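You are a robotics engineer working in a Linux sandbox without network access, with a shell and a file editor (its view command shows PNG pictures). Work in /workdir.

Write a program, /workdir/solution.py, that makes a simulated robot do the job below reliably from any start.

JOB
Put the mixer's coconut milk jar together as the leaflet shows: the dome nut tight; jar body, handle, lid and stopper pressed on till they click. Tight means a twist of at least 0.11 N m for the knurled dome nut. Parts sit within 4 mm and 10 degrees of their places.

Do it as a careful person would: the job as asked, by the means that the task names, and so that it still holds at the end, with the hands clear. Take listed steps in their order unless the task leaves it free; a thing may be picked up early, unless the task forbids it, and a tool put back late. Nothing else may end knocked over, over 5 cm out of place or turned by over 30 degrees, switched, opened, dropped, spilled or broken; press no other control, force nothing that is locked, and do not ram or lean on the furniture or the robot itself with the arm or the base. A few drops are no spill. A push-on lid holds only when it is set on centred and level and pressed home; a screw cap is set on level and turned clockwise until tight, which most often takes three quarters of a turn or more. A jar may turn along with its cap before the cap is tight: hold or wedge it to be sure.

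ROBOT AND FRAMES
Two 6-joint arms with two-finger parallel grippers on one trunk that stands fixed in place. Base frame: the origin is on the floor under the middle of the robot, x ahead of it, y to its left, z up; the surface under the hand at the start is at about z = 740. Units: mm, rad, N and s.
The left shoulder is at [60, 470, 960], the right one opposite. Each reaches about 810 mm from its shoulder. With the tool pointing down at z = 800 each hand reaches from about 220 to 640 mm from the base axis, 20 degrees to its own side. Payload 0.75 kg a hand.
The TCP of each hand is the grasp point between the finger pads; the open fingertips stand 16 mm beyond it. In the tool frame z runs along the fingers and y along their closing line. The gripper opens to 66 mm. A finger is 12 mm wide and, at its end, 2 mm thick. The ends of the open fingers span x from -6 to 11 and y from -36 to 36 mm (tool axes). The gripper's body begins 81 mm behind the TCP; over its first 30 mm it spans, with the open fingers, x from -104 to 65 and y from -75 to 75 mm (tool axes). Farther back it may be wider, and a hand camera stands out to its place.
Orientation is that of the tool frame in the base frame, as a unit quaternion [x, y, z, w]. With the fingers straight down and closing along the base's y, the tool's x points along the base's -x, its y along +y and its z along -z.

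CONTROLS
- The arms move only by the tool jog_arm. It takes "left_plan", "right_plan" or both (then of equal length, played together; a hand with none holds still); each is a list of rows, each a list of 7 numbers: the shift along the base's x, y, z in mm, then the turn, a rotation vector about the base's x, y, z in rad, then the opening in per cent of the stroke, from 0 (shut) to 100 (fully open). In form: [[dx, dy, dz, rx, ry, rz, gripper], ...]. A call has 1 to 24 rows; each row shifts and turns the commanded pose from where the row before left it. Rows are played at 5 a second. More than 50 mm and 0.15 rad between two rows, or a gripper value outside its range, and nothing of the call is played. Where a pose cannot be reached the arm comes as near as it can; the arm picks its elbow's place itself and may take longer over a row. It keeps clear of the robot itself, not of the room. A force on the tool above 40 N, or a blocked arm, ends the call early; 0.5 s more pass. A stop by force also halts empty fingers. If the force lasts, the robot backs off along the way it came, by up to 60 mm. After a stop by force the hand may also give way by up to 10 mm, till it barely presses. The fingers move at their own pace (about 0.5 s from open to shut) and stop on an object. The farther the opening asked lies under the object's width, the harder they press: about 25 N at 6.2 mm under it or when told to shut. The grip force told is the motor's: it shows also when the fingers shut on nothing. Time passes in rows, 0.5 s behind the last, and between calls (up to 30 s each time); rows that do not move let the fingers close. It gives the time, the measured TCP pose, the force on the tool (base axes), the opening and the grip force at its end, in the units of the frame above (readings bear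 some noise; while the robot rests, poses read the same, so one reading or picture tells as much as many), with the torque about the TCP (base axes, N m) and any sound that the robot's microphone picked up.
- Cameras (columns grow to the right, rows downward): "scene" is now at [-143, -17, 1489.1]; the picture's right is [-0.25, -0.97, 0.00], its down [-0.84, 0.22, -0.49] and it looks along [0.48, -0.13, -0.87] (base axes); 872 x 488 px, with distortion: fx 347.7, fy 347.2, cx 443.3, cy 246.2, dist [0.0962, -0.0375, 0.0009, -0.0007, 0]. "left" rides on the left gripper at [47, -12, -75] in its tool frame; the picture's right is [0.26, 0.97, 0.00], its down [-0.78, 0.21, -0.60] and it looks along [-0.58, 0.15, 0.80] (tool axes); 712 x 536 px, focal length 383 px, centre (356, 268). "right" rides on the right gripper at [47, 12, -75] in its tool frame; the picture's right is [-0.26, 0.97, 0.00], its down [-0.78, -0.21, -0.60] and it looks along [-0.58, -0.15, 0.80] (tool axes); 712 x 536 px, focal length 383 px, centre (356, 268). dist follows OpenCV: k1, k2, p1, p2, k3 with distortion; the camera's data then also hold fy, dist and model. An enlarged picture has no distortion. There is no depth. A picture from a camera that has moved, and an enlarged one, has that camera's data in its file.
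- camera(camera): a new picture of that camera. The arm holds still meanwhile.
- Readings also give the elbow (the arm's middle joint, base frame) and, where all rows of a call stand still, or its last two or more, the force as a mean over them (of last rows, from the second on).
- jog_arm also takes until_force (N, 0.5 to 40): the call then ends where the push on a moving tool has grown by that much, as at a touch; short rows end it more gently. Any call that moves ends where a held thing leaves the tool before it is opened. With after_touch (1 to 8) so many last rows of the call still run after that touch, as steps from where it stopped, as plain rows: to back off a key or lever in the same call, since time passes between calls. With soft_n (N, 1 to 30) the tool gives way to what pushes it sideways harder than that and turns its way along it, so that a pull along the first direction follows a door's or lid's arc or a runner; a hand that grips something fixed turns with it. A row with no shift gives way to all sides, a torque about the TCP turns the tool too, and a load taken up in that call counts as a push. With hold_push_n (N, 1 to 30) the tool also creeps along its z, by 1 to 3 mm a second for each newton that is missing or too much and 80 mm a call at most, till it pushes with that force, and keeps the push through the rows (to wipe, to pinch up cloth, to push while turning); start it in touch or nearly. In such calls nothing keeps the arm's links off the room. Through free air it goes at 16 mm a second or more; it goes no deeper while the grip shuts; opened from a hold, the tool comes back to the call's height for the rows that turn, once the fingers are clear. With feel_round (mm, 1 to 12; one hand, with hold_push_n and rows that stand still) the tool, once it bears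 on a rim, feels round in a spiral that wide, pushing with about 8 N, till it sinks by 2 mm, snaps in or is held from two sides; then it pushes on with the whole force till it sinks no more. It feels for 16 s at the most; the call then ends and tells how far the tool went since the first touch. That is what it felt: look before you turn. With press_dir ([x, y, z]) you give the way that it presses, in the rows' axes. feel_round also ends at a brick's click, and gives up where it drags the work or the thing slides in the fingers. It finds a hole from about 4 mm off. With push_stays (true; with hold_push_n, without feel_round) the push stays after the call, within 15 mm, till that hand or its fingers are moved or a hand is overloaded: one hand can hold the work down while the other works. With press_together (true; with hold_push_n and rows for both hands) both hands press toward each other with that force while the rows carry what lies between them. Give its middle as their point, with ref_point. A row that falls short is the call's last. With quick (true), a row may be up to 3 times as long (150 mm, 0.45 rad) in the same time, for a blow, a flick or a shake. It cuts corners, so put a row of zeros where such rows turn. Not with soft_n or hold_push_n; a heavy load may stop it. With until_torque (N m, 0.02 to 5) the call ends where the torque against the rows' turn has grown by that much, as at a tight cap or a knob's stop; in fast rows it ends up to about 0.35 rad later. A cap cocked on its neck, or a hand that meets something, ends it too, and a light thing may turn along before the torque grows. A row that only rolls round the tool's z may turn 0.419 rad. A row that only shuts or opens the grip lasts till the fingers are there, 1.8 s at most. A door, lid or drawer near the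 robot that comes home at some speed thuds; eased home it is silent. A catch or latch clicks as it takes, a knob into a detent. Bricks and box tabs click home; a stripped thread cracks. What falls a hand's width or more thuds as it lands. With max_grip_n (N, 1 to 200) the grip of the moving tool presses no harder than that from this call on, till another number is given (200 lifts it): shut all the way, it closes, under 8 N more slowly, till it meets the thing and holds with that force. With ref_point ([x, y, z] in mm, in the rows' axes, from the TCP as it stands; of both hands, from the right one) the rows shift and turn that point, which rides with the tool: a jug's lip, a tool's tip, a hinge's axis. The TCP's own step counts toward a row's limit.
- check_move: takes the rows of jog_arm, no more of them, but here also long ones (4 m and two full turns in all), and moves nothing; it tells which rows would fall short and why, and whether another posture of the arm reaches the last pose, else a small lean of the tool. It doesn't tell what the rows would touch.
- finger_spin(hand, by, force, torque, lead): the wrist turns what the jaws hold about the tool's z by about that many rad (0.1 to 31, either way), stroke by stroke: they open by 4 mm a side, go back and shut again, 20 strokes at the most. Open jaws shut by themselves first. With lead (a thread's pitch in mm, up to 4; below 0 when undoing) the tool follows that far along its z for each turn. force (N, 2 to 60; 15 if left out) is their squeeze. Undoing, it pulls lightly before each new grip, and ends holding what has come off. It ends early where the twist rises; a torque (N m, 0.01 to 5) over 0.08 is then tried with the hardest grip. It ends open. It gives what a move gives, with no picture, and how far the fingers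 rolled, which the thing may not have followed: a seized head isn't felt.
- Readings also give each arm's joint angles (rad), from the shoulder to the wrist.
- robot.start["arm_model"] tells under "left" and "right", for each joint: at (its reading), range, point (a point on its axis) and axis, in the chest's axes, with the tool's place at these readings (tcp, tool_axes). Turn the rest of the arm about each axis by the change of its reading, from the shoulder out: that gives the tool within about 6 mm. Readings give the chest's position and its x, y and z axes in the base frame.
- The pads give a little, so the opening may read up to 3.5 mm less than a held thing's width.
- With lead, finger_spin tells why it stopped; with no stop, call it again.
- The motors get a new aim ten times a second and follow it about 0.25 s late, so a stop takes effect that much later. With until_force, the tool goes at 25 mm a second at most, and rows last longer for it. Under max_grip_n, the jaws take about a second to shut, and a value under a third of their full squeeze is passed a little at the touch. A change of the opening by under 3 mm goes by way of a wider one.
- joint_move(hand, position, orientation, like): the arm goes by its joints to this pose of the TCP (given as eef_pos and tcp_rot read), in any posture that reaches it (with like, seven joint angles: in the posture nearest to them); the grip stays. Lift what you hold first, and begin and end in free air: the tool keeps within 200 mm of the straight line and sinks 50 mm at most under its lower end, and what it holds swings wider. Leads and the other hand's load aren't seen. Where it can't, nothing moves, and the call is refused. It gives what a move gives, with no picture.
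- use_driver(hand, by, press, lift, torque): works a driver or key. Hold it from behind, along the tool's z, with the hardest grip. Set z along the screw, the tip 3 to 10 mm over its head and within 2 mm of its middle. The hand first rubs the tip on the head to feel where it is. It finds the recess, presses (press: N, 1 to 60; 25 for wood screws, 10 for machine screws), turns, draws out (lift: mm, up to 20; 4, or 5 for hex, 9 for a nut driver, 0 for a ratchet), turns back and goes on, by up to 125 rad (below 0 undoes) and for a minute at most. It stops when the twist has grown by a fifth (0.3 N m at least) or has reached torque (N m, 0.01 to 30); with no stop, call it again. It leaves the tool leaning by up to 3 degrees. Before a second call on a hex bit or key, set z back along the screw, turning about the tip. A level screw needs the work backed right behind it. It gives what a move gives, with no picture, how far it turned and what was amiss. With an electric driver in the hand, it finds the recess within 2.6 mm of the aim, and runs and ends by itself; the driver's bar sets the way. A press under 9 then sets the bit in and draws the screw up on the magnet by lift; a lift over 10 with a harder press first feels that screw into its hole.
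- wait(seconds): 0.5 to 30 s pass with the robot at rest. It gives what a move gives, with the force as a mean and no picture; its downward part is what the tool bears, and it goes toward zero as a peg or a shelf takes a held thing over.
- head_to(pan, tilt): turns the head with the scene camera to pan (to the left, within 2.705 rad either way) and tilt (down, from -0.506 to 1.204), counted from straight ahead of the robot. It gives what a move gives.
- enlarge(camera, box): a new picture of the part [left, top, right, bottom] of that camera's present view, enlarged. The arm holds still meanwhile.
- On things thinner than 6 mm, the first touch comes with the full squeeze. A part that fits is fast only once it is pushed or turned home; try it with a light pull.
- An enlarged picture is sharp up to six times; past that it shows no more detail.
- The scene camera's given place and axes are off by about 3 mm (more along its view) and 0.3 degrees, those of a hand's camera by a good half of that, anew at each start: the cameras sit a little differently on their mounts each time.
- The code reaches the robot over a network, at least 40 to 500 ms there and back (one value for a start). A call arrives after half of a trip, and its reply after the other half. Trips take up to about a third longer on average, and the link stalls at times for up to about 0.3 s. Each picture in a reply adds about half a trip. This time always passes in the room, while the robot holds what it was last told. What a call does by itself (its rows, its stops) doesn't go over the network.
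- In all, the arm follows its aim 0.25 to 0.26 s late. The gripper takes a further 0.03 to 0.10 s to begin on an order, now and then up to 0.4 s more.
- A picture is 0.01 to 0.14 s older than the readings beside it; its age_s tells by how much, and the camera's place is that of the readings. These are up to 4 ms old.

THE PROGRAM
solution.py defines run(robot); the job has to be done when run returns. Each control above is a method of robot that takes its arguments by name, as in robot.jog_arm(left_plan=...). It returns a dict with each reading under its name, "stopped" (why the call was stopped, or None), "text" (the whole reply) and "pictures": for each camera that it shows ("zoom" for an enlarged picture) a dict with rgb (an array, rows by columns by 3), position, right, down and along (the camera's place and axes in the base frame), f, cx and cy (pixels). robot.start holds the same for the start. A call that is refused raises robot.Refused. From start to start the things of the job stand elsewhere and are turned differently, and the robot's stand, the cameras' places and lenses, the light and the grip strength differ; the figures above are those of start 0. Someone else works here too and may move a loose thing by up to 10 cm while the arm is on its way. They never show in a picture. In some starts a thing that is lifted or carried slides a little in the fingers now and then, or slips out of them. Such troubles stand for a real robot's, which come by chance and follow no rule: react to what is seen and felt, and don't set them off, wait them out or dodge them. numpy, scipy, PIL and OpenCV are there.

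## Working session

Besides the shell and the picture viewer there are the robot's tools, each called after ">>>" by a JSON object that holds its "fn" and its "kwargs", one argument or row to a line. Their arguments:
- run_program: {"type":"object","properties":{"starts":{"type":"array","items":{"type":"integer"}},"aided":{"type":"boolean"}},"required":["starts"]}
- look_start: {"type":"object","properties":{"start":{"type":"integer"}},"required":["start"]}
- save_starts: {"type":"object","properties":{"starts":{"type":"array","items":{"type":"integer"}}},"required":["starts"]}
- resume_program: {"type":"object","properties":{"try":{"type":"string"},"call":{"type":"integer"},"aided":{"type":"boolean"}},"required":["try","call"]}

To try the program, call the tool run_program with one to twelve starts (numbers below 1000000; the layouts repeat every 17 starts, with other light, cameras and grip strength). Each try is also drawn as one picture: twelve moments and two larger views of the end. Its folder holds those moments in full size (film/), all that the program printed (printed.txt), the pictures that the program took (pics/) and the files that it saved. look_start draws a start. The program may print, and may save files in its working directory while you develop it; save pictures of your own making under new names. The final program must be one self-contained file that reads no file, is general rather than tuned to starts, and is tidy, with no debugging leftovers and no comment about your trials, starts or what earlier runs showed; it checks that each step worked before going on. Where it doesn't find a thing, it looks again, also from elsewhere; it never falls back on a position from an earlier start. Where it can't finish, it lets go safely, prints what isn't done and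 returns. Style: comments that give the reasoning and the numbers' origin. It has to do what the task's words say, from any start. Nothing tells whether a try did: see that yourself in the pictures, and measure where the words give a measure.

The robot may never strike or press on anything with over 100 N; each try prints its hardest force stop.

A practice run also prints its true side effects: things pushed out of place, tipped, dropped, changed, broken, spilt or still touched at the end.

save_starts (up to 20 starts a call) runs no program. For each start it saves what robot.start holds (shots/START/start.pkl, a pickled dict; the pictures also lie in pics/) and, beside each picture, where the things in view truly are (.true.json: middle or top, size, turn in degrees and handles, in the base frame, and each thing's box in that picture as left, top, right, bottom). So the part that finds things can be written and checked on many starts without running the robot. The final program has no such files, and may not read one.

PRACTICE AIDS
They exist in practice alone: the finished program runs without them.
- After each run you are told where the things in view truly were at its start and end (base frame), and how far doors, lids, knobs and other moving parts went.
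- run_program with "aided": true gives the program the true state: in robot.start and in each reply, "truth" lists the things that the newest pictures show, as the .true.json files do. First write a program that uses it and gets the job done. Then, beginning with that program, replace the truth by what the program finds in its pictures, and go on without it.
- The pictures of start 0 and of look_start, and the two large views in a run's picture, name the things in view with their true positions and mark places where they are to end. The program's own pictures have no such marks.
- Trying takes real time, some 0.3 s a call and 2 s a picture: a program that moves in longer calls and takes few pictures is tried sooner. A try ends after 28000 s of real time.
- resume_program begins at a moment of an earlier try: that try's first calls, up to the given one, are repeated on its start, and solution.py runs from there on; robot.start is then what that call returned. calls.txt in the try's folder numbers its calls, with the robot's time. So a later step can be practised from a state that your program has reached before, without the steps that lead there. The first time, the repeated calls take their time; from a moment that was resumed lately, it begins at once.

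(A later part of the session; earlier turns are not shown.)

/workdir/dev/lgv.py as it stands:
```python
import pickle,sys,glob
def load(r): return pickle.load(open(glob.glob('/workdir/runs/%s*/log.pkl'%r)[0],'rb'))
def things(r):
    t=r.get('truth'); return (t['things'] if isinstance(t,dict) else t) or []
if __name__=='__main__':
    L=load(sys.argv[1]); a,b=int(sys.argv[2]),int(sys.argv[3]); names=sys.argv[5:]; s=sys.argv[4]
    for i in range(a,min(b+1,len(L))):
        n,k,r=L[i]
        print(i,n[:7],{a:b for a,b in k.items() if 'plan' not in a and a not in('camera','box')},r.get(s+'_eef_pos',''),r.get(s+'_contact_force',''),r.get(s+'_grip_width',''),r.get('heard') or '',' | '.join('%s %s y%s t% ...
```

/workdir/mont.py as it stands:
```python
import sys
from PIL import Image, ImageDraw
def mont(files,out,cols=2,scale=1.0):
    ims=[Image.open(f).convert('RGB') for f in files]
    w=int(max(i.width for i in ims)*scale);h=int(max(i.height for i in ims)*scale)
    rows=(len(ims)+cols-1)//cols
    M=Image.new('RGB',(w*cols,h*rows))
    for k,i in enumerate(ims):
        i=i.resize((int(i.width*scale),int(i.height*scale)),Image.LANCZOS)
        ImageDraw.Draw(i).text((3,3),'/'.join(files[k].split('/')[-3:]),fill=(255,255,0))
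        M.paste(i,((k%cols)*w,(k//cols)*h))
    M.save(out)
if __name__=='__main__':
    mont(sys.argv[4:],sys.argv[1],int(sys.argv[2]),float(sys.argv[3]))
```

>>> {"fn": "run_program", "kwargs": {
  "starts": [18,25,28,22,23],
  "aided": true
}}

```text
start 18: the program ran to its end; ended at 470 s after 359 calls; force stops 0; side effects: none; picture: runs/045_start18/film.png
truly, at the start (base frame, mm): jar foot middle [476.0, -47.0, 779.0], turned -91.0 degrees; black seal bush middle [338.0, -240.0, 763.0], turned -90.0 degrees; four-armed beater middle [338.0, -370.0, 763.0], turned -90.0 degrees; brass spacer middle [403.0, -240.0, 763.0], turned -90.0 degrees; two-armed beater middle [418.0, -370.0, 763.0], turned -90.0 degrees; red gasket middle [335.0, -142.0, 744.0], turned 79.0 degrees; filter sleeve middle [323.0, 110.0, 801.0], turned -59.0 degrees; knurled dome nut middle [582.0, -81.0, 750.0], turned 82.0 degrees; jar body middle [506.0, 353.0, 799.0], turned -157.0 degrees; jar handle middle [629.0, 198.0, 751.0], turned 90.0 degrees; milk jar lid middle [320.0, 266.0, 767.0], turned 178.0 degrees; white stopper middle [479.0, -481.0, 755.0], turned 144.0 degrees; jar parts board middle [411.0, 179.0, 788.0], turned -93.0 degrees; beater parts board middle [438.0, -315.0, 753.0], turned -90.0 degrees
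truly, at the end (base frame, mm): jar foot middle [387.0, -31.0, 779.0], turned -179.0 degrees; black seal bush middle [338.0, -240.0, 763.0], turned -90.0 degrees; four-armed beater middle [338.0, -370.0, 763.0], turned -90.0 degrees; brass spacer middle [403.0, -240.0, 763.0], turned -90.0 degrees; two-armed beater middle [418.0, -370.0, 763.0], turned -90.0 degrees; red gasket middle [335.0, -142.0, 744.0], turned 79.0 degrees; filter sleeve middle [323.0, 110.0, 801.0], turned -59.0 degrees; knurled dome nut middle [582.0, -81.0, 750.0], turned 82.0 degrees; jar body middle [387.0, -42.0, 831.0], turned -90.0 degrees; jar handle middle [387.0, -121.0, 835.0], turned -90.0 degrees; milk jar lid middle [387.0, -31.0, 890.0], turned -12.0 degrees; white stopper middle [387.0, -31.0, 911.0], turned 27.0 degrees; beater parts board middle [438.0, -315.0, 753.0], turned -90.0 degrees; red tape gun middle [571.0, 619.0, 769.0], turned 0.0 degrees; jar parts board middle [411.0, 179.0, 788.0], turned -93.0 degrees
truly, parts that move: brown carton right bottom flap turns from 90 (shut) to 0 (open) degrees: -0 at the start, -0 to -0 on the way, -0 at the end; brown carton right wall turns from 90 (shut) to 0 (open) degrees: 2 at the start, 2 to 2 on the way, 2 at the end
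body hand lid stop [1, 1, 1, 1]

start 25: the program ran to its end; ended at 568 s after 314 calls; force stops 0; side effects: none; picture: runs/045_start25/film.png
truly, at the start (base frame, mm): jar foot middle [372.0, -122.0, 779.0], turned 171.0 degrees; black seal bush middle [321.0, -266.0, 763.0], turned -89.0 degrees; four-armed beater middle [324.0, -396.0, 763.0], turned -89.0 degrees; brass spacer middle [386.0, -265.0, 763.0], turned -89.0 degrees; two-armed beater middle [404.0, -395.0, 763.0], turned -89.0 degrees; red gasket middle [564.0, -287.0, 756.0], turned 166.0 degrees; filter sleeve middle [590.0, 282.0, 796.0], turned -92.0 degrees; knurled dome nut middle [550.0, -171.0, 750.0], turned -98.0 degrees; jar body middle [563.0, 150.0, 804.0], turned -16.0 degrees; jar handle middle [575.0, -65.0, 751.0], turned -76.0 degrees; milk jar lid middle [371.0, 224.0, 767.0], turned -93.0 degrees; white stopper middle [363.0, -488.0, 756.0], turned 54.0 degrees; beater parts board middle [423.0, -339.0, 753.0], turned -89.0 degrees; jar parts board middle [443.0, 155.0, 788.0], turned -93.0 degrees
truly, at the end (base frame, mm): jar foot middle [327.0, -56.0, 779.0], turned -180.0 degrees; black seal bush middle [321.0, -266.0, 763.0], turned -89.0 degrees; four-armed beater middle [324.0, -396.0, 763.0], turned -89.0 degrees; brass spacer middle [386.0, -265.0, 763.0], turned -89.0 degrees; two-armed beater middle [404.0, -395.0, 763.0], turned -89.0 degrees; red gasket middle [564.0, -287.0, 756.0], turned 166.0 degrees; filter sleeve middle [590.0, 282.0, 796.0], turned -92.0 degrees; knurled dome nut middle [550.0, -171.0, 750.0], turned -98.0 degrees; jar body middle [325.0, -46.0, 831.0], turned 104.0 degrees; jar handle middle [296.0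, 71.0, 778.0], turned -77.0 degrees; milk jar lid middle [371.0, 224.0, 767.0], turned -93.0 degrees; white stopper middle [363.0, -488.0, 756.0], turned 54.0 degrees; jar parts board middle [443.0, 155.0, 788.0], turned -93.0 degrees; beater parts board middle [423.0, -339.0, 753.0], turned -89.0 degrees
body the handle is not in its seat
no hand has a way to bring the handle to its place
no hand has a way to bring the handle to its place
no hand has a way to bring the handle to its place
no hand has a way to bring the handle to its place
no hand has a way to bring the handle to its place
EXC Setback('too many setbacks')

start 28: the program ran to its end; ended at 730 s after 497 calls; force stops 0; side effects: none; picture: runs/045_start28/film.png
truly, at the start (base frame, mm): jar foot middle [468.0, -75.0, 779.0], turned -90.0 degrees; black seal bush middle [321.0, -303.0, 763.0], turned -80.0 degrees; four-armed beater middle [344.0, -431.0, 763.0], turned -80.0 degrees; brass spacer middle [385.0, -292.0, 763.0], turned -80.0 degrees; two-armed beater middle [423.0, -417.0, 763.0], turned -80.0 degrees; red gasket middle [572.0, -362.0, 756.0], turned 117.0 degrees; filter sleeve middle [491.0, 340.0, 796.0], turned -60.0 degrees; knurled dome nut middle [364.0, -102.0, 750.0], turned 147.0 degrees; jar body middle [569.0, 179.0, 804.0], turned -172.0 degrees; jar handle middle [425.0, 7.0, 753.0], turned 118.0 degrees; milk jar lid middle [353.0, 333.0, 764.0], turned -103.0 degrees; white stopper middle [608.0, -242.0, 755.0], turned -46.0 degrees; jar parts board middle [438.0, 180.0, 788.0], turned -90.0 degrees; beater parts board middle [433.0, -359.0, 753.0], turned -80.0 degrees
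truly, at the end (base frame, mm): jar foot middle [487.0, -155.0, 779.0], turned 172.0 degrees; black seal bush middle [321.0, -303.0, 763.0], turned -80.0 degrees; four-armed beater middle [344.0, -431.0, 763.0], turned -80.0 degrees; brass spacer middle [385.0, -292.0, 763.0], turned -80.0 degrees; two-armed beater middle [423.0, -417.0, 763.0], turned -80.0 degrees; red gasket middle [572.0, -362.0, 756.0], turned 117.0 degrees; filter sleeve middle [491.0, 340.0, 796.0], turned -60.0 degrees; knurled dome nut middle [364.0, -102.0, 750.0], turned 147.0 degrees; jar body middle [477.0, -154.0, 831.0], turned 171.0 degrees; jar handle middle [398.0, -142.0, 835.0], turned 171.0 degrees; milk jar lid middle [487.0, -155.0, 890.0], turned 66.0 degrees; white stopper middle [487.0, -155.0, 911.0], turned -132.0 degrees; beater parts board middle [433.0, -359.0, 753.0], turned -80.0 degrees; red tape gun middle [572.0, 618.0, 769.0], turned 0.0 degrees; jar parts board middle [438.0, 180.0, 788.0], turned -90.0 degrees
the foot is not where it was
body hand lid the right arm was stopped: out of reach
the right arm was stopped: out of reach
stop [1, 1, 1, 1]

start 22: the program ran to its end; ended at 495 s after 373 calls; force stops 0; side effects: none; picture: runs/045_start22/film.png
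truly, at the start (base frame, mm): jar foot middle [420.0, -101.0, 779.0], turned 180.0 degrees; black seal bush middle [353.0, -263.0, 763.0], turned -86.0 degrees; four-armed beater middle [362.0, -392.0, 763.0], turned -86.0 degrees; brass spacer middle [418.0, -258.0, 763.0], turned -86.0 degrees; two-armed beater middle [442.0, -387.0, 763.0], turned -86.0 degrees; red gasket middle [527.0, -346.0, 756.0], turned -50.0 degrees; filter sleeve middle [611.0, 223.0, 789.0], turned 160.0 degrees; knurled dome nut middle [312.0, -159.0, 750.0], turned -25.0 degrees; jar body middle [489.0, 119.0, 804.0], turned -91.0 degrees; jar handle middle [576.0, 51.0, 762.0], turned -56.0 degrees; milk jar lid middle [365.0, 339.0, 763.0], turned -79.0 degrees; white stopper middle [617.0, -176.0, 756.0], turned -172.0 degrees; beater parts board middle [458.0, -330.0, 753.0], turned -86.0 degrees; jar parts board middle [420.0, 176.0, 788.0], turned -91.0 degrees
truly, at the end (base frame, mm): jar foot middle [329.0, -43.0, 779.0], turned 179.0 degrees; black seal bush middle [353.0, -263.0, 763.0], turned -86.0 degrees; four-armed beater middle [362.0, -392.0, 763.0], turned -86.0 degrees; brass spacer middle [418.0, -258.0, 763.0], turned -86.0 degrees; two-armed beater middle [442.0, -387.0, 763.0], turned -86.0 degrees; red gasket middle [527.0, -346.0, 756.0], turned -50.0 degrees; filter sleeve middle [611.0, 223.0, 789.0], turned 160.0 degrees; knurled dome nut middle [312.0, -159.0, 750.0], turned -25.0 degrees; jar body middle [330.0, -54.0, 831.0], turned -84.0 degrees; jar handle middle [338.0, -133.0, 835.0], turned -83.0 degrees; milk jar lid middle [329.0, -43.0, 890.0], turned 106.0 degrees; white stopper middle [329.0, -43.0, 911.0], turned -129.0 degrees;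 beater parts board middle [458.0, -330.0, 753.0], turned -86.0 degrees; red tape gun middle [572.0, 618.0, 769.0], turned 0.0 degrees; jar parts board middle [420.0, 176.0, 788.0], turned -91.0 degrees
body the left arm cannot reach that far
hand lid stop [1, 1, 1, 1]

start 23: the program ran to its end; ended at 413 s after 270 calls; force stops 0; side effects: none; picture: runs/045_start23/film.png
truly, at the start (base frame, mm): jar foot middle [354.0, -227.0, 779.0], turned -70.0 degrees; black seal bush middle [287.0, -470.0, 763.0], turned -69.0 degrees; four-armed beater middle [333.0, -592.0, 763.0], turned -69.0 degrees; brass spacer middle [347.0, -447.0, 763.0], turned -69.0 degrees; two-armed beater middle [408.0, -563.0, 763.0], turned -69.0 degrees; red gasket middle [536.0, -578.0, 756.0], turned -13.0 degrees; filter sleeve middle [529.0, 167.0, 796.0], turned -14.0 degrees; knurled dome nut middle [575.0, -277.0, 750.0], turned -139.0 degrees; jar body middle [492.0, -29.0, 804.0], turned -77.0 degrees; jar handle middle [334.0, -24.0, 763.0], turned -31.0 degrees; milk jar lid middle [369.0, 162.0, 767.0], turned 61.0 degrees; white stopper middle [555.0, -341.0, 755.0], turned 105.0 degrees; jar parts board middle [371.0, 44.0, 788.0], turned -93.0 degrees; beater parts board middle [407.0, -505.0, 753.0], turned -69.0 degrees; jar leaflet middle [737.0, -288.0, 873.0], turned -90.0 degrees
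truly, at the end (base frame, mm): jar foot middle [364.0, -249.0, 779.0], turned -71.0 degrees; black seal bush middle [287.0, -470.0, 763.0], turned -69.0 degrees; four-armed beater middle [333.0, -592.0, 763.0], turned -69.0 degrees; brass spacer middle [347.0, -447.0, 763.0], turned -69.0 degrees; two-armed beater middle [408.0, -563.0, 763.0], turned -69.0 degrees; red gasket middle [536.0, -578.0, 756.0], turned -13.0 degrees; filter sleeve middle [529.0, 167.0, 796.0], turned -14.0 degrees; knurled dome nut middle [575.0, -277.0, 750.0], turned -139.0 degrees; jar body middle [361.0, -240.0, 822.0], turned 110.0 degrees; jar handle middle [335.0, -165.0, 827.0], turned 110.0 degrees; milk jar lid middle [369.0, 161.0, 767.0], turned 61.0 degrees; white stopper middle [555.0, -341.0, 755.0], turned 105.0 degrees; jar leaflet middle [737.0, -288.0, 873.0], turned -90.0 degrees; jar parts board middle [371.0, 44.0, 788.0], turned -93.0 degrees; beater parts board middle [407.0, -505.0, 753.0], turned -69.0 degrees; red tape gun middle [522.0, 468.0, 769.0], turned 0.0 degrees
truly, parts that move: brown carton back bottom flap turns from 90 (shut) to 0 (open) degrees: 0 at the start, 0 to 0 on the way, 0 at the end; brown carton back wall turns from 90 (shut) to 0 (open) degrees: 178 at the start, 178 to 178 on the way, 178 at the end; brown carton right wall turns from 90 (shut) to 0 (open) degrees: 2 at the start, 2 to 2 on the way, 2 at the end; brown carton right bottom flap turns from 90 (shut) to 0 (open) degrees: -0 at the start, -0 to -0 on the way, -0 at the end
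body the handle is not where it was
the handle is not where it was
the handle is not where it was
the handle is not where it was
the handle is not where it was
the handle is not where it was
EXC Setback('too many setbacks')
```

```bash
cd /workdir/runs; cut -c1-250 045_start25/log.txt | sed -n '/===== body/,$p' | head -90
```

```text
===== body #49 t90
[cp body call 49]
 PLAN handle 1.0s cost 31.2 (r 303 30>30 [445. 125.][0. 1. 0.]) (l 113 0>45 [354.  30.] AIR) (r 17 45>0 [391. -60.])
 PLAN handle 1.2s cost 25.4 (r 150 20>20 [ 422. -359.][0. 1. 0.]) (r 114 10>35 [406. -30.] AIR) (l 17 45>0 [326.   5.])
 PLAN handle 1.7s cost 26.2 (r 150 20>20 [ 422. -359.][0. 1. 0.]) (r 114 10>35 [406. -30.] AIR) (l 17 45>0 [262. -60.])
 PLAN handle 1.0s cost 31.3 (r 303 30>30 [445. 125.][0. 1. 0.]) (l 113 0>45 [354.  30.] AIR) (r 17 45>0 [ 327. -124.])
  L11 #52 l 2.9mm 3.0d | body 0.67/119 1.0mm 1.0d  
 INSPECT L12 #55 9s body [560. 147. 805.] y-15 t0 -> [560. 147. 805.] y-16 t0 ['0.66 t0', '0.62 t0', '0.57 t0', '0.53 t1']  TRUE r body [563, 150, 804] y-16.0 t0
 PLAN body 6.0s cost 8.2 (l 137 7>7 [326. -60.])
  L13 #58 l 1.0mm 0.4d | body 0.82/211 2.3mm 10.0d  
  L14 #60 l 0.6mm 0.0d | body 0.85/47 0.8mm 1.6d  
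  L15 #63 l 0.4mm 0.0d | body 0.93/68 0.8mm 1.6d  
  L16 #69 l 1.1mm 0.5d | body 0.68/285 2.0mm 1.2d  
 TOOK w3.2 q [0.43 0.98 0.55 0.13 1.59 0.04] inhand [ 1.1  0.9  0.5 -0.2  0.5  0.7] [560. 145. 840.] y-27 t0  TRUE r body [563, 151, 840] y-17.0 t0
 INSERT q [ 1.25  0.82  0.82 -0.13  1.46  2.9 ]
[cp in_body call 70]
  L17 #73 l 3.6mm 0.4d | foot 0.67/403 1.7mm 0.1d | body 0.82/264 1.7mm 1.9d off [-1.3 -0.4 16.7] rot [ 1.2  0.8 -1.9]  TRUE r foot [327, -56, 779] y-180.0 t0 | r body [323, -48, 849] y101.0 t1
  L18 #77 l 1.1mm 0.5d | foot 0.75/488 0.7mm 0.2d | body 0.74/218 1.5mm 0.4d off [-0.2  1.2 82. ] rot [1.1 0.  0.3]  TRUE r foot [327, -56, 779] y-180.0 t0 | r body [323, -46, 913] y103.0 t0
  L19 #81 l 1.0mm 0.2d | foot 0.63/364 0.4mm 0.1d | body 0.79/277 1.2mm 0.6d off [-4.4  0.7  7.6] rot [ 0.1  1.  -0.4]  TRUE r foot [327, -56, 779] y-180.0 t0 | r body [320, -45, 839] y102.0 t0
  L20 #88 l 0.4mm 0.1d | foot 0.67/378 0.2mm 0.1d | body 0.72/269 0.3mm 1.1d off [-0.3  0.7  5. ] rot [ 0.7  0.7 -0.9]  TRUE r foot [327, -56, 779] y-180.0 t0 | r body [323, -45, 837] y103.0 t1
  L21 #95 l 0.1mm 0.1d | foot 0.66/385 0.2mm 0.0d | body 0.75/267 0.6mm 0.3d off [0.  0.3 4.8] rot [ 0.5  0.8 -0.1]  TRUE r foot [327, -56, 779] y-180.0 t0 | r body [323, -45, 838] y104.0 t1
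  L22 #99 l 0.2mm 0.0d | foot 0.65/404 0.2mm 0.1d | body 0.80/231 0.4mm 0.3d off [ 0.7 -0.2 -0.6] rot [ 0.4  0.1 -0.4]  TRUE r foot [327, -56, 779] y-180.0 t0 | r body [324, -45, 833] y104.0 t1
  #100 heard: snap [array([-4.4,  3.5,  7.4])]
  press 4 [-4.4  3.5  7.4] [267.8 -56.1 880.2] w 3.3  TRUE r foot [328, -55, 779] y-180.0 t0 | r body [324, -45, 831] y104.0 t1
  press 1 [-2.5  2.5  5. ] [267.9 -56.3 880.5] w 3.3  TRUE r foot [327, -55, 779] y-180.0 t0 | r body [325, -45, 831] y104.0 t1
  L23 #108 l 0.5mm 0.2d | foot 0.61/428 0.9mm 0.2d | body 0.71/402 1.7mm 1.8d off [-0.2  0.5 -1.6] rot [-0.1  0.4 -1.7]  TRUE r foot [327, -55, 779] y-180.0 t0 | r body [325, -45, 831] y103.0 t0
 MISFIT 1.7
 DONE  TRUE r foot [327, -55, 779] y-180.0 t0 | r body [325, -45, 831] y103.0 t0
===== handle #108 t185
[cp hand call 108]
  L24 #111 r 2.0mm 0.2d | handle 0.94/87 1.8mm 0.7d  
 INSPECT L25 #114 8s handle [574. -66. 751.] y-76 t90 -> [574. -67. 751.] y-76 t90 ['0.80 t90', '0.80 t90', '0.25 t98', '0.18 t175']  TRUE handle [575, -65, 751] y-76.0 t90
 PLAN handle 0.7s cost 25.5 (r 150 20>20 [ 422. -359.][0. 1. 0.]) (r 114 10>35 [406. -30.] AIR) (l 17 45>0 [327.   6.])
  L26 #117 r 1.1mm 0.1d | handle 0.82/256 0.6mm 0.2d  
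  L27 #119 r 0.4mm 0.1d | handle 0.87/104 0.5mm 0.4d  
  L28 #121 r 0.6mm 0.1d | handle 0.78/118 0.4mm 0.3d  
  L29 #127 r 1.2mm 0.3d | body 0.88/69 0.1mm 0.2d | handle 0.61/291 0.8mm 0.6d  
 TOOK w14.9 q [ 0.68  1.06  0.8  -0.15  0.99 -2.58] inhand [-0.7 -0.3  1.2 -0.7  0.1  0.1] [575. -65. 778.] y-76 t91  TRUE handle [575, -63, 779] y-76.0 t91
  L30 #132 r 3.2mm 0.6d | body 0.68/72 0.2mm 0.5d | handle 0.87/285 0.2mm 0.8d  
  L31 #139 r 1.1mm 0.2d | body 0.76/3 0.0mm 0.0d | handle 0.99/83 0.4mm 0.2d  
 INSPECT L32 #142 5s handle [ 447. -315.  763.] y120 t90 -> [ 447. -315.  763.] y120 t90 ['0.91 t91', '0.91 t91', '0.34 t95', '0.33 t70']  TRUE handle [448, -312, 763] y120.0 t90
 PLAN handle 1.0s cost 16.4 (r 114 10>35 [406. -30.] AIR) (l 17 45>0 [328.   7.])
  L33 #145 r 0.6mm 0.3d | handle 0.90/268 0.6mm 0.5d  
  L34 #147 r 1.0mm 0.1d | handle 0.98/116 0.2mm 0.3d  
  L35 #149 r 0.2mm 0.1d | handle 0.86/137 0.4mm 0.2d  
  L36 #154 r 0.6mm 0.1d | body 0.66/74 0.1mm 0.2d | handle 0.91/306 1.8mm 1.3d  
 TOOK w15.0 q [ 0.41  0.58  1.66  0.01  1.11 -0.07] inhand [ 0.3  0.  -2.3  0.6  0.9  0.3] [ 449. -315.  789.] y120 t91  TRUE handle [450, -312, 790] y120.0 t90
  L37 #158 r 1.9mm 0.4d | body 0.87/57 0.0mm 0.0d | handle 0.84/344 1.0mm 1.2d  
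  L38 #162 l 1.6mm 0.2d | body 0.78/136 0.3mm 0.3d | handle 0.85/236 2.7mm 2.4d  
  L39 #164 l 0.3mm 0.2d | body 0.60/83 0.1mm 0.2d | handle 0.89/69 1.0mm 0.5d  
  L40 #167 l 0.1mm 0.1d | body 0.69/84 0.1mm 0.2d | handle 0.92/82 1.2mm 0.7d  
  L41 #175 l 1.0mm 0.2d | body 0.71/191 0.3mm 0.1d | handle 0.78/333 2.0mm 2.3d  
 TOOK w18.9 q [ 0.75  0.3   1.42  0.62  0.93 -2.57] inhand [-0.6  2.5 -0.5 -2.  -0.3 -1.5] [ 378.    1. 1005.] y-178 t44  TRUE handle [380, 5, 1006] y-179.0 t44
 INSERT q [ 1.05  0.62  1.08 -0.04  1.4   2.63]
[cp in_hand call 178]
  L42 #181 l 1.5mm 0.7d | body 0.61/358 0.2mm 0.8d | handle 0.69/278 6.4mm 4.3d off [ 2.3 -2.5 50.6] rot [-3.5 -0.9  0.6]  TRUE r body [325, -45, 831] y103.0 t0 | handle [333, 32, 884] y87.0 t4
  L43 #185 l 0.2mm 0.2d | body 0.66/323 0.0mm 0.2d | handle 0.69/270 2.3mm 1.4d off [-1.2  0.3 23.6] rot [-0.1  1.6 -0.1]  TRUE r body [325, -45, 831] y103.0 t0 | handle [331, 35, 858] y86.0 t1
  L44 #190 l 0.2mm 0.1d | body 0.64/343 0.0mm 0.1d | handle 0.71/246 0.2mm 0.4d off [-0.1  0.6 23.6] rot [-0.1  1.4  0.2]  TRUE r body [325, -45, 831] y103.0 t0 | handle [332, 36, 859] y86.0 t1
  L45 #197 l 0.3mm 0.1d | body 0.67/329 0.1mm 0.1d | handle 0.71/267 0.9mm 0.7d off [-0.3 -0.6 24.1] rot [-0.3  1.9 -0.5]  TRUE r body [325, -45, 831] y103.0 t0 | handle [332, 34, 859] y86.0 t1
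  L46 #201 l 0.1mm 0.0d | body 0.71/289 0.1mm 0.3d | handle 0.84/191 3.6mm 3.4d off [0.1 1.5 9.6] rot [ 0.9 -2.6 -1.2]  TRUE r body [325, -45, 831] y103.0 t0 | handle [332, 37, 845] y87.0 t3
  L47 #209 l 0.3mm 0.1d | body 0.67/306 0.0mm 0.1d | handle 0.22/255 0.8mm 0.9d off [-1.3 -0.6  1.5] rot [ 0.1 -0.1 -0.6]  TRUE r body [325, -46, 831] y104.0 t0 | handle [296, 71, 778] y-77.0 t90
 MISFIT inf
SETBACK #209 the handle is not in its seat @ ['fit_part']
RECOVER #209
SURVEY L48 #216 foot [325. -59. 779.] y-0 t0; bush [ 319. -269.  763.] y-89 t0; four-a [ 322. -399.  763.] y-89 t0; spacer [ 384. -267.  763.] y-90 t0; two-ar [ 403. -398.  763.] y-89 t0; nut [ 548. -173.  750.] y0 t0; gasket [ 564. -291.  755.] y-1 
===== handle #216 t341
  L49 #218 r 0.6mm 0.3d | body 0.80/107 0.4mm 0.2d  
 INSPECT L50 #221 12s foot [326. -59. 779.] y0 t0 -> [327. -59. 779.] y-90 t0 ['0.74 t0', '0.70 t0', '0.71 t0', '0.66 t1']  TRUE r foot [327, -56, 779] y-180.0 t0
  L51 #224 r 1.3mm 0.3d | body 0.68/336 0.7mm 0.3d | handle 0.00/113 0.0mm 0.0d off [-0.3  0.4  0.2] rot [0.1 0.  0.3]  TRUE r body [325, -46, 831] y104.0 t0 | handle [296, 71, 778] y-77.0 t90
 MISFIT inf
  L52 #227 l 0.5mm 0.1d | body 0.72/37 0.1mm 0.1d | handle 0.95/68 2.0mm 0.4d  
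 INSPECT L53 #230 5s handle [294.  68. 776.] y9 t90 -> [294.  69. 777.] y-101 t90 ['0.89 t90', '0.89 t90', '0.65 t91', '0.45 t172']  TRUE handle [296, 71, 778] y-77.0 t90
SETBACK #230 no hand has a way to bring the handle to its place @ ['fit_part', 'put_on', 'fetch', 'plan']
RECOVER #230
SURVEY L54 #237 foot [326. -59. 779.] y-90 t0; bush [ 320. -269.  763.] y-89 t0; four-a [ 323. -399.  763.] y-89 t0; spacer [ 384. -267.  763.] y-90 t0; two-ar [ 403. -397.  763.] y-89 t0; nut [ 548. -173.  750.] y0 t0; gasket [ 564. -291.  755.] y-3
===== handle #237 t394
  L55 #239 r 0.9mm 0.4d | body 0.80/108 0.1mm 0.4d  
 INSPECT L56 #242 12s foot [326. -59. 779.] y-90 t0 -> [327. -59. 779.] y-90 t0 ['0.73 t0', '0.73 t0', '0.65 t0', '0.52 t0']  TRUE r foot [327, -56, 779] y-180.0 t0
  L57 #245 r 1.4mm 0.3d | body 0.74/338 0.4mm 0.1d | handle 0.00/116 0.0mm 0.0d off [-0.5  0.  -0. ] rot [0.1 0.1 0.3]  TRUE r body [325, -46, 831] y104.0 t0 | handle [296, 71, 778] y-77.0 t90
 MISFIT inf
  L58 #248 l 0.5mm 0.1d | body 0.69/34 0.1mm 0.3d | handle 0.94/68 0.3mm 0.4d  
 INSPECT L59 #251 5s handle [295.  68. 777.] y-59 t90 -> [295.  69. 777.] y-100 t91 ['0.89 t91', '0.89 t91', '0.52 t91', '0.49 t92']  TRUE handle [296, 71, 778] y-77.0 t90
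SETBACK #251 no hand has a way to bring the handle to its place @ ['fit_part', 'put_on', 'fetch', 'plan']
RECOVER #251
SURVEY L60 #258 foot [326. -59. 779.] y-90 t0; bush [ 320. -269.  763.] y-89 t0; four-a [ 323. -399.  763.] y-89 t0; spacer [ 385. -267.  763.] y-90 t0; two-ar [ 403. -397.  763.] y-89 t0; nut [ 548. -173.  750.] y0 t0; gasket [ 564. -290.  755.] y-5
===== handle #258 t441
  L61 #260 r 1.7mm 0.5d | body 0.81/111 0.1mm 0.3d  
 INSPECT L62 #263 13s foot [326. -60. 779.] y-90 t0 -> [327. -59. 779.] y-90 t0 ['0.74 t0', '0.74 t0', '0.71 t0', '0.52 t1']  TRUE r foot [327, -56, 779] y-180.0 t0
  L63 #266 r 1.2mm 0.2d | body 0.74/338 0.4mm 0.2d | handle 0.00/116 0.0mm 0.0d off [-0.4 -0.1 -0.3] rot [0.1 0.1 0.3]  TRUE r body [325, -46, 831] y104.0 t0 | handle [296, 71, 778] y-77.0 t90
 MISFIT inf
```

```bash
cd /workdir/runs; cut -c1-250 045_start23/log.txt | sed -n '/===== body/,$p' | head -70
```

```text
===== body #17 t45
[cp body call 17]
 PLAN handle 2.2s cost 18.0 (l 112 10>55 [354.  30.] AIR) (r 17 45>0 [ 414. -206.])
 PLAN handle 2.8s cost 18.0 (l 112 10>55 [354.  30.] AIR) (r 17 45>0 [ 331. -168.])
 PLAN handle 1.8s cost 18.1 (l 112 10>55 [354.  30.] AIR) (r 17 45>0 [ 294. -251.])
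 PLAN handle 2.5s cost 18.0 (l 112 10>55 [354.  30.] AIR) (r 17 45>0 [ 377. -289.])
  L4 #19 r 1.0mm 0.2d | body 0.70/121 0.7mm 1.5d  
 INSPECT L5 #22 13s body [491. -30. 803.] y-77 t1 -> [492. -30. 803.] y-77 t1 ['0.67 t1', '0.67 t1', '0.58 t1', '0.57 t1']  TRUE r body [492, -29, 804] y-77.0 t0
 PLAN body 12.1s cost 7.7 (r 489 7>7 [ 354. -228.])
  L6 #25 r 1.1mm 0.4d | foot 0.93/16 1.0mm 0.9d | body 0.78/299 2.0mm 0.5d  
  L7 #27 r 0.5mm 0.1d | foot 0.96/16 0.4mm 0.7d | body 0.83/97 2.5mm 0.6d  
  L8 #32 r 0.4mm 0.0d | foot 1.00/6 0.1mm 0.5d | body 0.77/120 0.8mm 0.4d  
  L9 #38 r 0.9mm 0.2d | foot 0.87/73 0.5mm 0.5d | body 0.78/334 1.8mm 2.1d  
 TOOK w3.4 q [ 0.76  0.8   0.96  0.03  1.31 -2.11] inhand [ 0.5  0.3 -3.   0.5 -0.6  2.1] [491. -35. 826.] y-80 t1  TRUE r body [491, -33, 826] y-80.0 t1
 INSERT q [ 0.81  0.41  1.53 -0.09  1.33  0.94]
[cp in_body call 40]
  L10 #43 r 1.4mm 0.5d | foot 0.75/386 0.3mm 0.2d | body 0.79/420 1.8mm 0.8d off [ 1.1  5.3 25.6] rot [ 1.  -0.   0.3]  TRUE r foot [354, -227, 779] y-70.0 t0 | r body [350, -213, 857] y111.0 t1
  L11 #47 r 0.3mm 0.1d | foot 0.77/412 0.2mm 0.1d | body 0.77/409 0.8mm 0.4d off [-0.2  0.4 24.9] rot [ 0.3  0.3 -0.4]  TRUE r foot [354, -227, 779] y-70.0 t0 | r body [350, -216, 857] y110.0 t0
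  L12 #51 r 0.5mm 0.1d | foot 0.85/351 0.0mm 0.1d | body 0.73/388 0.6mm 0.4d off [ 1.   0.3 84.1] rot [-0.2  0.2  0.2]  TRUE r foot [354, -227, 779] y-70.0 t0 | r body [350, -216, 916] y111.0 t0
  L13 #55 r 0.7mm 0.2d | foot 0.79/322 0.1mm 0.3d | body 0.79/436 0.5mm 0.1d off [-0.4  1.3 12.4] rot [0.1 0.4 0.6]  TRUE r foot [354, -227, 779] y-70.0 t0 | r body [349, -215, 844] y111.0 t0
  L14 #61 r 0.1mm 0.0d | foot 0.79/330 0.2mm 0.1d | body 0.79/433 0.1mm 0.0d off [ 0.3 -0.2 11.9] rot [-0.1  0.2  0. ]  TRUE r foot [354, -227, 779] y-70.0 t0 | r body [350, -216, 844] y110.0 t1
  L15 #65 r 0.5mm 0.0d | foot 0.74/356 0.9mm 0.3d | body 0.76/403 0.3mm 0.1d off [ 0.4 -0.4  0.2] rot [-0.1  0.2  0.4]  TRUE r foot [353, -227, 779] y-70.0 t0 | r body [349, -217, 833] y110.0 t1
  press 4 [1.2 4.  3.8] [ 365.1 -175.3  879. ] w 3.4  TRUE r foot [352, -228, 779] y-70.0 t0 | r body [348, -218, 832] y110.0 t1
  #67 heard: snap [array([ 2.1,  7.9, 10. ])]
  press 8 [ 2.1  7.9 10. ] [ 365.6 -176.4  878.6] w 3.4  TRUE r foot [352, -229, 779] y-70.0 t0 | r body [348, -219, 831] y110.0 t0
  press 1 [-1.1 -0.1  3.2] [ 365.1 -177.1  878.7] w 3.4  TRUE r foot [352, -230, 779] y-70.0 t0 | r body [348, -220, 831] y111.0 t0
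  L16 #75 r 0.7mm 0.2d | foot 0.70/388 2.8mm 0.6d | body 0.78/520 1.1mm 0.6d off [-0.2  0.2 -1.1] rot [ 0.2  0.4 -0.3]  TRUE r foot [352, -230, 779] y-70.0 t0 | r body [348, -220, 831] y111.0 t0
 MISFIT 1.1
 DONE  TRUE r foot [352, -230, 779] y-70.0 t0 | r body [348, -220, 831] y111.0 t0
===== handle #75 t136
[cp hand call 75]
  L17 #77 r 1.2mm 0.3d | handle 0.95/86 0.7mm 0.1d  
 INSPECT L18 #80 4s handle [334. -26. 763.] y-30 t90 -> [333. -26. 763.] y-30 t90 ['0.93 t90', '0.92 t90', '0.32 t175', '0.28 t174']  TRUE handle [333, -24, 763] y-31.0 t90
 PLAN handle 0.8s cost 17.9 (l 112 10>55 [354.  30.] AIR) (r 17 45>0 [ 330. -172.])
  L19 #84 l 4.5mm 2.1d | body 0.47/62 0.1mm 0.3d | handle 0.80/302 2.2mm 0.6d  
  L20 #86 l 0.9mm 0.2d | body 0.81/5 0.1mm 0.1d | handle 0.01/112 1.2mm 3.1d  
SETBACK #86 the handle is not where it was @ ['fit_part', 'put_on', 'fetch', 'take', 'expect']
RECOVER #86
SURVEY L21 #95 foot [ 351. -232.  779.] y21 t0; bush [ 286. -473.  764.] y-68 t0; four-a [ 332. -595.  763.] y-69 t0; spacer [ 346. -450.  763.] y-69 t0; two-ar [ 407. -566.  763.] y-69 t0; nut [ 572. -279.  750.] y-0 t0; gasket [ 534. -580.  757.] y
===== handle #95 t168
  L22 #97 l 1.4mm 0.2d | body 0.43/77 0.0mm 0.1d | handle 0.97/86 0.7mm 0.1d  
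 INSPECT L23 #100 5s handle [420.   7. 763.] y-23 t90 -> [419.   8. 763.] y-23 t90 ['0.89 t90', '0.89 t90', '0.36 t92', '0.12 t90']  TRUE handle [420, 9, 763] y-23.0 t90
 PLAN handle 2.5s cost 17.5 (l 112 10>55 [354.  30.] AIR) (r 17 45>0 [ 329. -174.])
  L24 #103 l 0.9mm 0.3d | body 0.52/67 0.1mm 0.2d | handle 0.90/303 1.2mm 0.2d  
  L25 #105 l 0.8mm 0.1d | body 0.57/8 0.0mm 0.0d | handle 0.87/106 0.1mm 0.3d  
  L26 #107 l 0.5mm 0.1d | handle 0.85/134 0.4mm 0.5d  
  L27 #116 l 0.5mm 0.1d | body 0.70/19 0.0mm 0.2d | handle 0.85/372 1.7mm 1.5d  
 TOOK w14.9 q [ 0.82  1.05  0.75  0.16  1.3  -1.19] inhand [-0.9 -0.   0.6 -1.4 -0.1 -0.6] [419.   8. 784.] y-23 t90  TRUE handle [419, 10, 786] y-23.0 t91
  L28 #120 l 1.5mm 0.2d | body 0.59/145 0.2mm 0.3d | handle 0.78/358 2.5mm 1.5d  
  L29 #123 r 1.8mm 0.5d | handle 0.84/227 3.1mm 1.0d  
  L30 #125 r 0.3mm 0.0d | handle 0.89/70 0.6mm 0.6d  
  L31 #128 r 0.1mm 0.0d | handle 0.78/80 2.4mm 0.7d  
  L32 #137 r 1.2mm 0.3d | handle 0.82/278 1.0mm 0.6d  
 TOOK w18.7 q [0.77 0.29 1.49 0.72 0.94 0.43] inhand [-1.3  0.4  1.7 -0.2 -0.7 -0.1] [380.   4. 994.] y-0 t46  TRUE handle [379, 6, 995] y-1.0 t46
 INSERT q [ 0.88  0.24  1.68 -0.04  1.25 -1.06]
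[cp in_hand call 139]
  L33 #142 r 0.4mm 0.2d | body 0.76/272 0.2mm 0.2d | handle 0.86/253 0.6mm 0.6d off [-1.  -1.6 51.7] rot [-0.4 -0.  -0. ]  TRUE r body [348, -220, 831] y111.0 t0 | handle [320, -147, 886] y111.0 t1
  L34 #146 r 0.4mm 0.1d | body 0.74/298 0.0mm 0.2d | handle 0.87/236 0.6mm 0.3d off [ 0.3  1.1 22.9] rot [-0.2 -0.3  0.2]  TRUE r body [348, -220, 831] y111.0 t0 | handle [321, -144, 857] y111.0 t1
  L35 #153 r 0.1mm 0.1d | body 0.76/296 0.1mm 0.1d | handle 0.88/233 1.1mm 0.7d off [-0.7 -0.3 22.4] rot [-0.4 -0.6  0. ]  TRUE r body [348, -220, 831] y111.0 t0 | handle [320, -146, 857] y111.0 t0
  L36 #160 r 0.1mm 0.1d | body 0.76/296 0.2mm 0.1d | handle 0.86/238 0.4mm 0.5d off [ 0.4 -0.9 23. ] rot [-1.  -0.8  0.1]  TRUE r body [348, -220, 831] y111.0 t0 | handle [321, -147, 858] y111.0 t0
  L37 #164 r 0.3mm 0.1d | body 0.72/250 0.1mm 0.2d | handle 0.89/200 0.9mm 0.6d off [ 0.2 -0.1  9.3] rot [0.1 0.5 0.5]  TRUE r body [348, -220, 831] y110.0 t0 | handle [321, -145, 845] y111.0 t1
  L38 #172 r 0.4mm 0.2d | body 0.70/247 0.1mm 0.1d | handle 0.95/271 1.6mm 1.4d off [ 0.5 -0.8  1.4] rot [0.3 0.2 1.1]  TRUE r body [349, -219, 831] y110.0 t0 | handle [322, -145, 837] y110.0 t0
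 MISFIT 1.7
  L39 #176 r 0.1mm 0.2d | body 0.66/256 0.1mm 0.5d | handle 0.92/246 0.3mm 0.7d off [-0.6 -0.4  2.1] rot [-0.1  0.1  1. ]  TRUE r body [349, -219, 831] y110.0 t0 | handle [322, -145, 837] y110.0 t0
  L40 #178 r 0.5mm 0.1d | body 0.84/88 0.3mm 0.4d | handle 0.79/17 0.1mm 0.2d off [-0.2 -0.1  2.6] rot [-0.2 -0.1  0.8]  TRUE r body [349, -219, 831] y110.0 t0 | handle [322, -145, 837] y110.0 t0
  #183 heard: snap []
  press 4 [-1.2  4.6 10.2] [ 328.6 -161.1  895.4] w 0.0  TRUE r body [349, -219, 831] y110.0 t0 | handle [322, -145, 835] y110.0 t0
  press 8 [-1.2  6.5 13.4] [ 329.3 -162.2  895.3] w 0.0  TRUE r body [350, -220, 831] y110.0 t0 | handle [323, -146, 835] y110.0 t0
  press 12 [-3.4  7.7 18.1] [ 331.1 -165.3  895.3] w 0.0  TRUE r body [352, -224, 831] y110.0 t0 | handle [325, -149, 835] y110.0 t0
  #187 heard: pop []
```

```bash
cd /workdir/runs; rm -f /tmp/m.png; python3 /workdir/mont.py /tmp/m.png 1 0.85 045_start25/look012.jpg 045_start25/look013.jpg 045_start25/look016.jpg 045_start25/look023.jpg; cut -c1-250 045_start23/log.txt | sed -n '/#187 heard/,$p' | head -24;  python3 ../dev/lgv.py 045_start23 182 190 right body handle foot | cut -c1-250
```

```text
  #187 heard: pop []
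  press 16 [-3.7  2.9 12.4] [ 339.9 -182.9  887. ] w 0.0  TRUE r body [359, -237, 823] y109.0 t0 | handle [333, -162, 827] y110.0 t0
  press 1 [0.1 0.8 3.1] [ 341.1 -184.3  886.5] w 0.0  TRUE r body [360, -240, 823] y109.0 t2 | handle [334, -165, 826] y110.0 t2
  L41 #194 r 0.4mm 0.1d | body 0.11/254 0.1mm 0.2d | handle 0.09/253 0.1mm 0.3d off [0.6 0.3 2.5] rot [-0.3  0.3  0.6]  TRUE r body [361, -240, 822] y110.0 t0 | handle [335, -165, 827] y110.0 t0
SETBACK #194 the handle is not where it was @ ['fit_part', 'push_home', 'hover', 'expect']
RECOVER #194
SURVEY L42 #201 foot [ 363. -251.  779.] y21 t0; bush [ 286. -473.  764.] y-68 t0; four-a [ 333. -595.  763.] y-69 t0; spacer [ 347. -450.  763.] y-69 t0; two-ar [ 407. -566.  763.] y-69 t0; nut [ 573. -279.  750.] y-0 t0; gasket [ 535. -581.  756.] 
===== handle #201 t287
  L43 #203 r 1.0mm 0.2d | body 0.16/129 0.2mm 0.6d off [0.  0.8 2. ] rot [-0.2  0.2  0.5]  TRUE r body [361, -240, 822] y110.0 t0 | handle [335, -165, 827] y110.0 t0
 INSPECT L44 #206 12s foot [ 363. -251.  779.] y18 t0 -> [ 363. -251.  779.] y-73 t0 ['0.49 t0', '0.43 t1', '0.32 t1', '0.32 t1']  TRUE r foot [364, -249, 779] y-71.0 t0
  L45 #209 r 0.6mm 0.2d | body 0.26/380 0.6mm 1.3d | handle 0.01/250 0.0mm 0.0d off [-0.7 -0.1  1.7] rot [-0.  -0.1 -0.1]  TRUE r body [361, -240, 822] y110.0 t0 | handle [335, -165, 827] y110.0 t0
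 MISFIT inf
  L46 #213 r 1.6mm 0.3d | body 0.35/317 0.6mm 0.6d | handle 0.00/227 0.0mm 0.0d off [ 0.1 -0.8  1.8] rot [-0.  -0.1 -0.2]  TRUE r body [361, -240, 822] y110.0 t0 | handle [335, -165, 827] y110.0 t0
SETBACK #213 the handle is not where it was @ ['fit_part', 'push_home', 'hover', 'expect']
RECOVER #213
SURVEY L47 #220 foot [ 364. -252.  779.] y-65 t0; bush [ 286. -474.  764.] y-67 t0; four-a [ 333. -595.  763.] y-69 t0; spacer [ 347. -450.  763.] y-69 t0; two-ar [ 408. -566.  763.] y-69 t0; nut [ 573. -279.  750.] y-0 t0; gasket [ 536. -582.  756.]
===== handle #220 t327
  L48 #222 r 1.4mm 0.2d | body 0.25/137 0.2mm 0.7d | handle 0.00/40 0.0mm 0.0d off [-0.9 -0.4  2.6] rot [-0.  -0.1 -0.2]  TRUE r body [361, -240, 822] y110.0 t0 | handle [335, -165, 827] y110.0 t0
 INSPECT L49 #225 17s foot [ 363. -251.  779.] y-64 t0 -> [ 363. -251.  779.] y-71 t0 ['0.50 t0', '0.43 t0', '0.42 t1', '0.42 t1']  TRUE r foot [364, -249, 779] y-71.0 t0
  L50 #228 r 1.1mm 0.2d | body 0.29/384 0.5mm 0.3d | handle 0.01/268 0.1mm 0.2d off [-1.  -0.7  3.3] rot [-0.2 -0.1 -0.2]  TRUE r body [361, -240, 822] y110.0 t0 | handle [335, -165, 827] y110.0 t0
 MISFIT inf
  L51 #232 r 1.9mm 0.3d | body 0.46/316 0.9mm 0.6d | handle 0.00/238 0.0mm 0.0d off [ 0.4 -1.4  3.4] rot [-0.  -0.1 -0.4]  TRUE r body [361, -240, 822] y110.0 t0 | handle [335, -165, 827] y110.0 t0
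SETBACK #232 the handle is not where it was @ ['fit_part', 'push_home', 'hover', 'expect']
RECOVER #232
182 jog_arm {} [330.3, -161.6, 906.5] [0.4, 0.3, -1.1] 0.0   foot [352.0, -229.0, 779.0] y-71.0 t0 |  body [349.0, -219.0, 831.0] y110.0 t0 | andle [322.0, -145.0, 837.0] y110.0 t0
183 jog_arm {} [330.5, -160.6, 894.5] [2.1, 0.4, 6.3] 0.0 snap  foot [352.0, -229.0, 779.0] y-71.0 t0 |  body [349.0, -219.0, 831.0] y110.0 t0 | andle [322.0, -145.0, 835.0] y110.0 t0
184 jog_arm {} [330.7, -160.7, 894.4] [-1.2, 4.6, 10.2] 0.0   foot [352.0, -229.0, 779.0] y-71.0 t0 |  body [349.0, -219.0, 831.0] y110.0 t0 | andle [322.0, -145.0, 835.0] y110.0 t0
185 jog_arm {} [331.5, -161.8, 894.4] [-1.2, 6.5, 13.4] 0.0   foot [353.0, -230.0, 779.0] y-71.0 t0 |  body [350.0, -220.0, 831.0] y110.0 t0 | andle [323.0, -146.0, 835.0] y110.0 t0
186 jog_arm {} [333.4, -164.9, 894.5] [-3.4, 7.7, 18.1] 0.0   foot [355.0, -234.0, 779.0] y-70.0 t0 |  body [352.0, -224.0, 831.0] y110.0 t0 | andle [325.0, -149.0, 835.0] y110.0 t0
187 jog_arm {} [342.4, -182.5, 886.5] [-3.7, 2.9, 12.4] 0.0 pop  foot [361.0, -246.0, 779.0] y-71.0 t0 |  body [359.0, -237.0, 823.0] y109.0 t0 | andle [333.0, -162.0, 827.0] y110.0 t0
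188 jog_arm {} [343.6, -183.9, 886.0] [0.1, 0.8, 3.1] 0.0   foot [364.0, -249.0, 779.0] y-71.0 t0 |  body [360.0, -240.0, 823.0] y109.0 t2 | andle [334.0, -165.0, 826.0] y110.0 t2
189 jog_arm {} [343.1, -180.5, 916.0] [-0.2, -1.0, -3.8] 0.0   foot [364.0, -249.0, 779.0] y-71.0 t0 |  body [361.0, -240.0, 822.0] y110.0 t0 | andle [335.0, -165.0, 827.0] y110.0 t0
190 jog_arm {} [343.1, -180.0, 956.1] [0.2, 1.0, -4.2] 0.0   foot [364.0, -249.0, 779.0] y-71.0 t0 |  body [361.0, -240.0, 822.0] y110.0 t0 | andle [335.0, -165.0, 827.0] y110.0 t0
```

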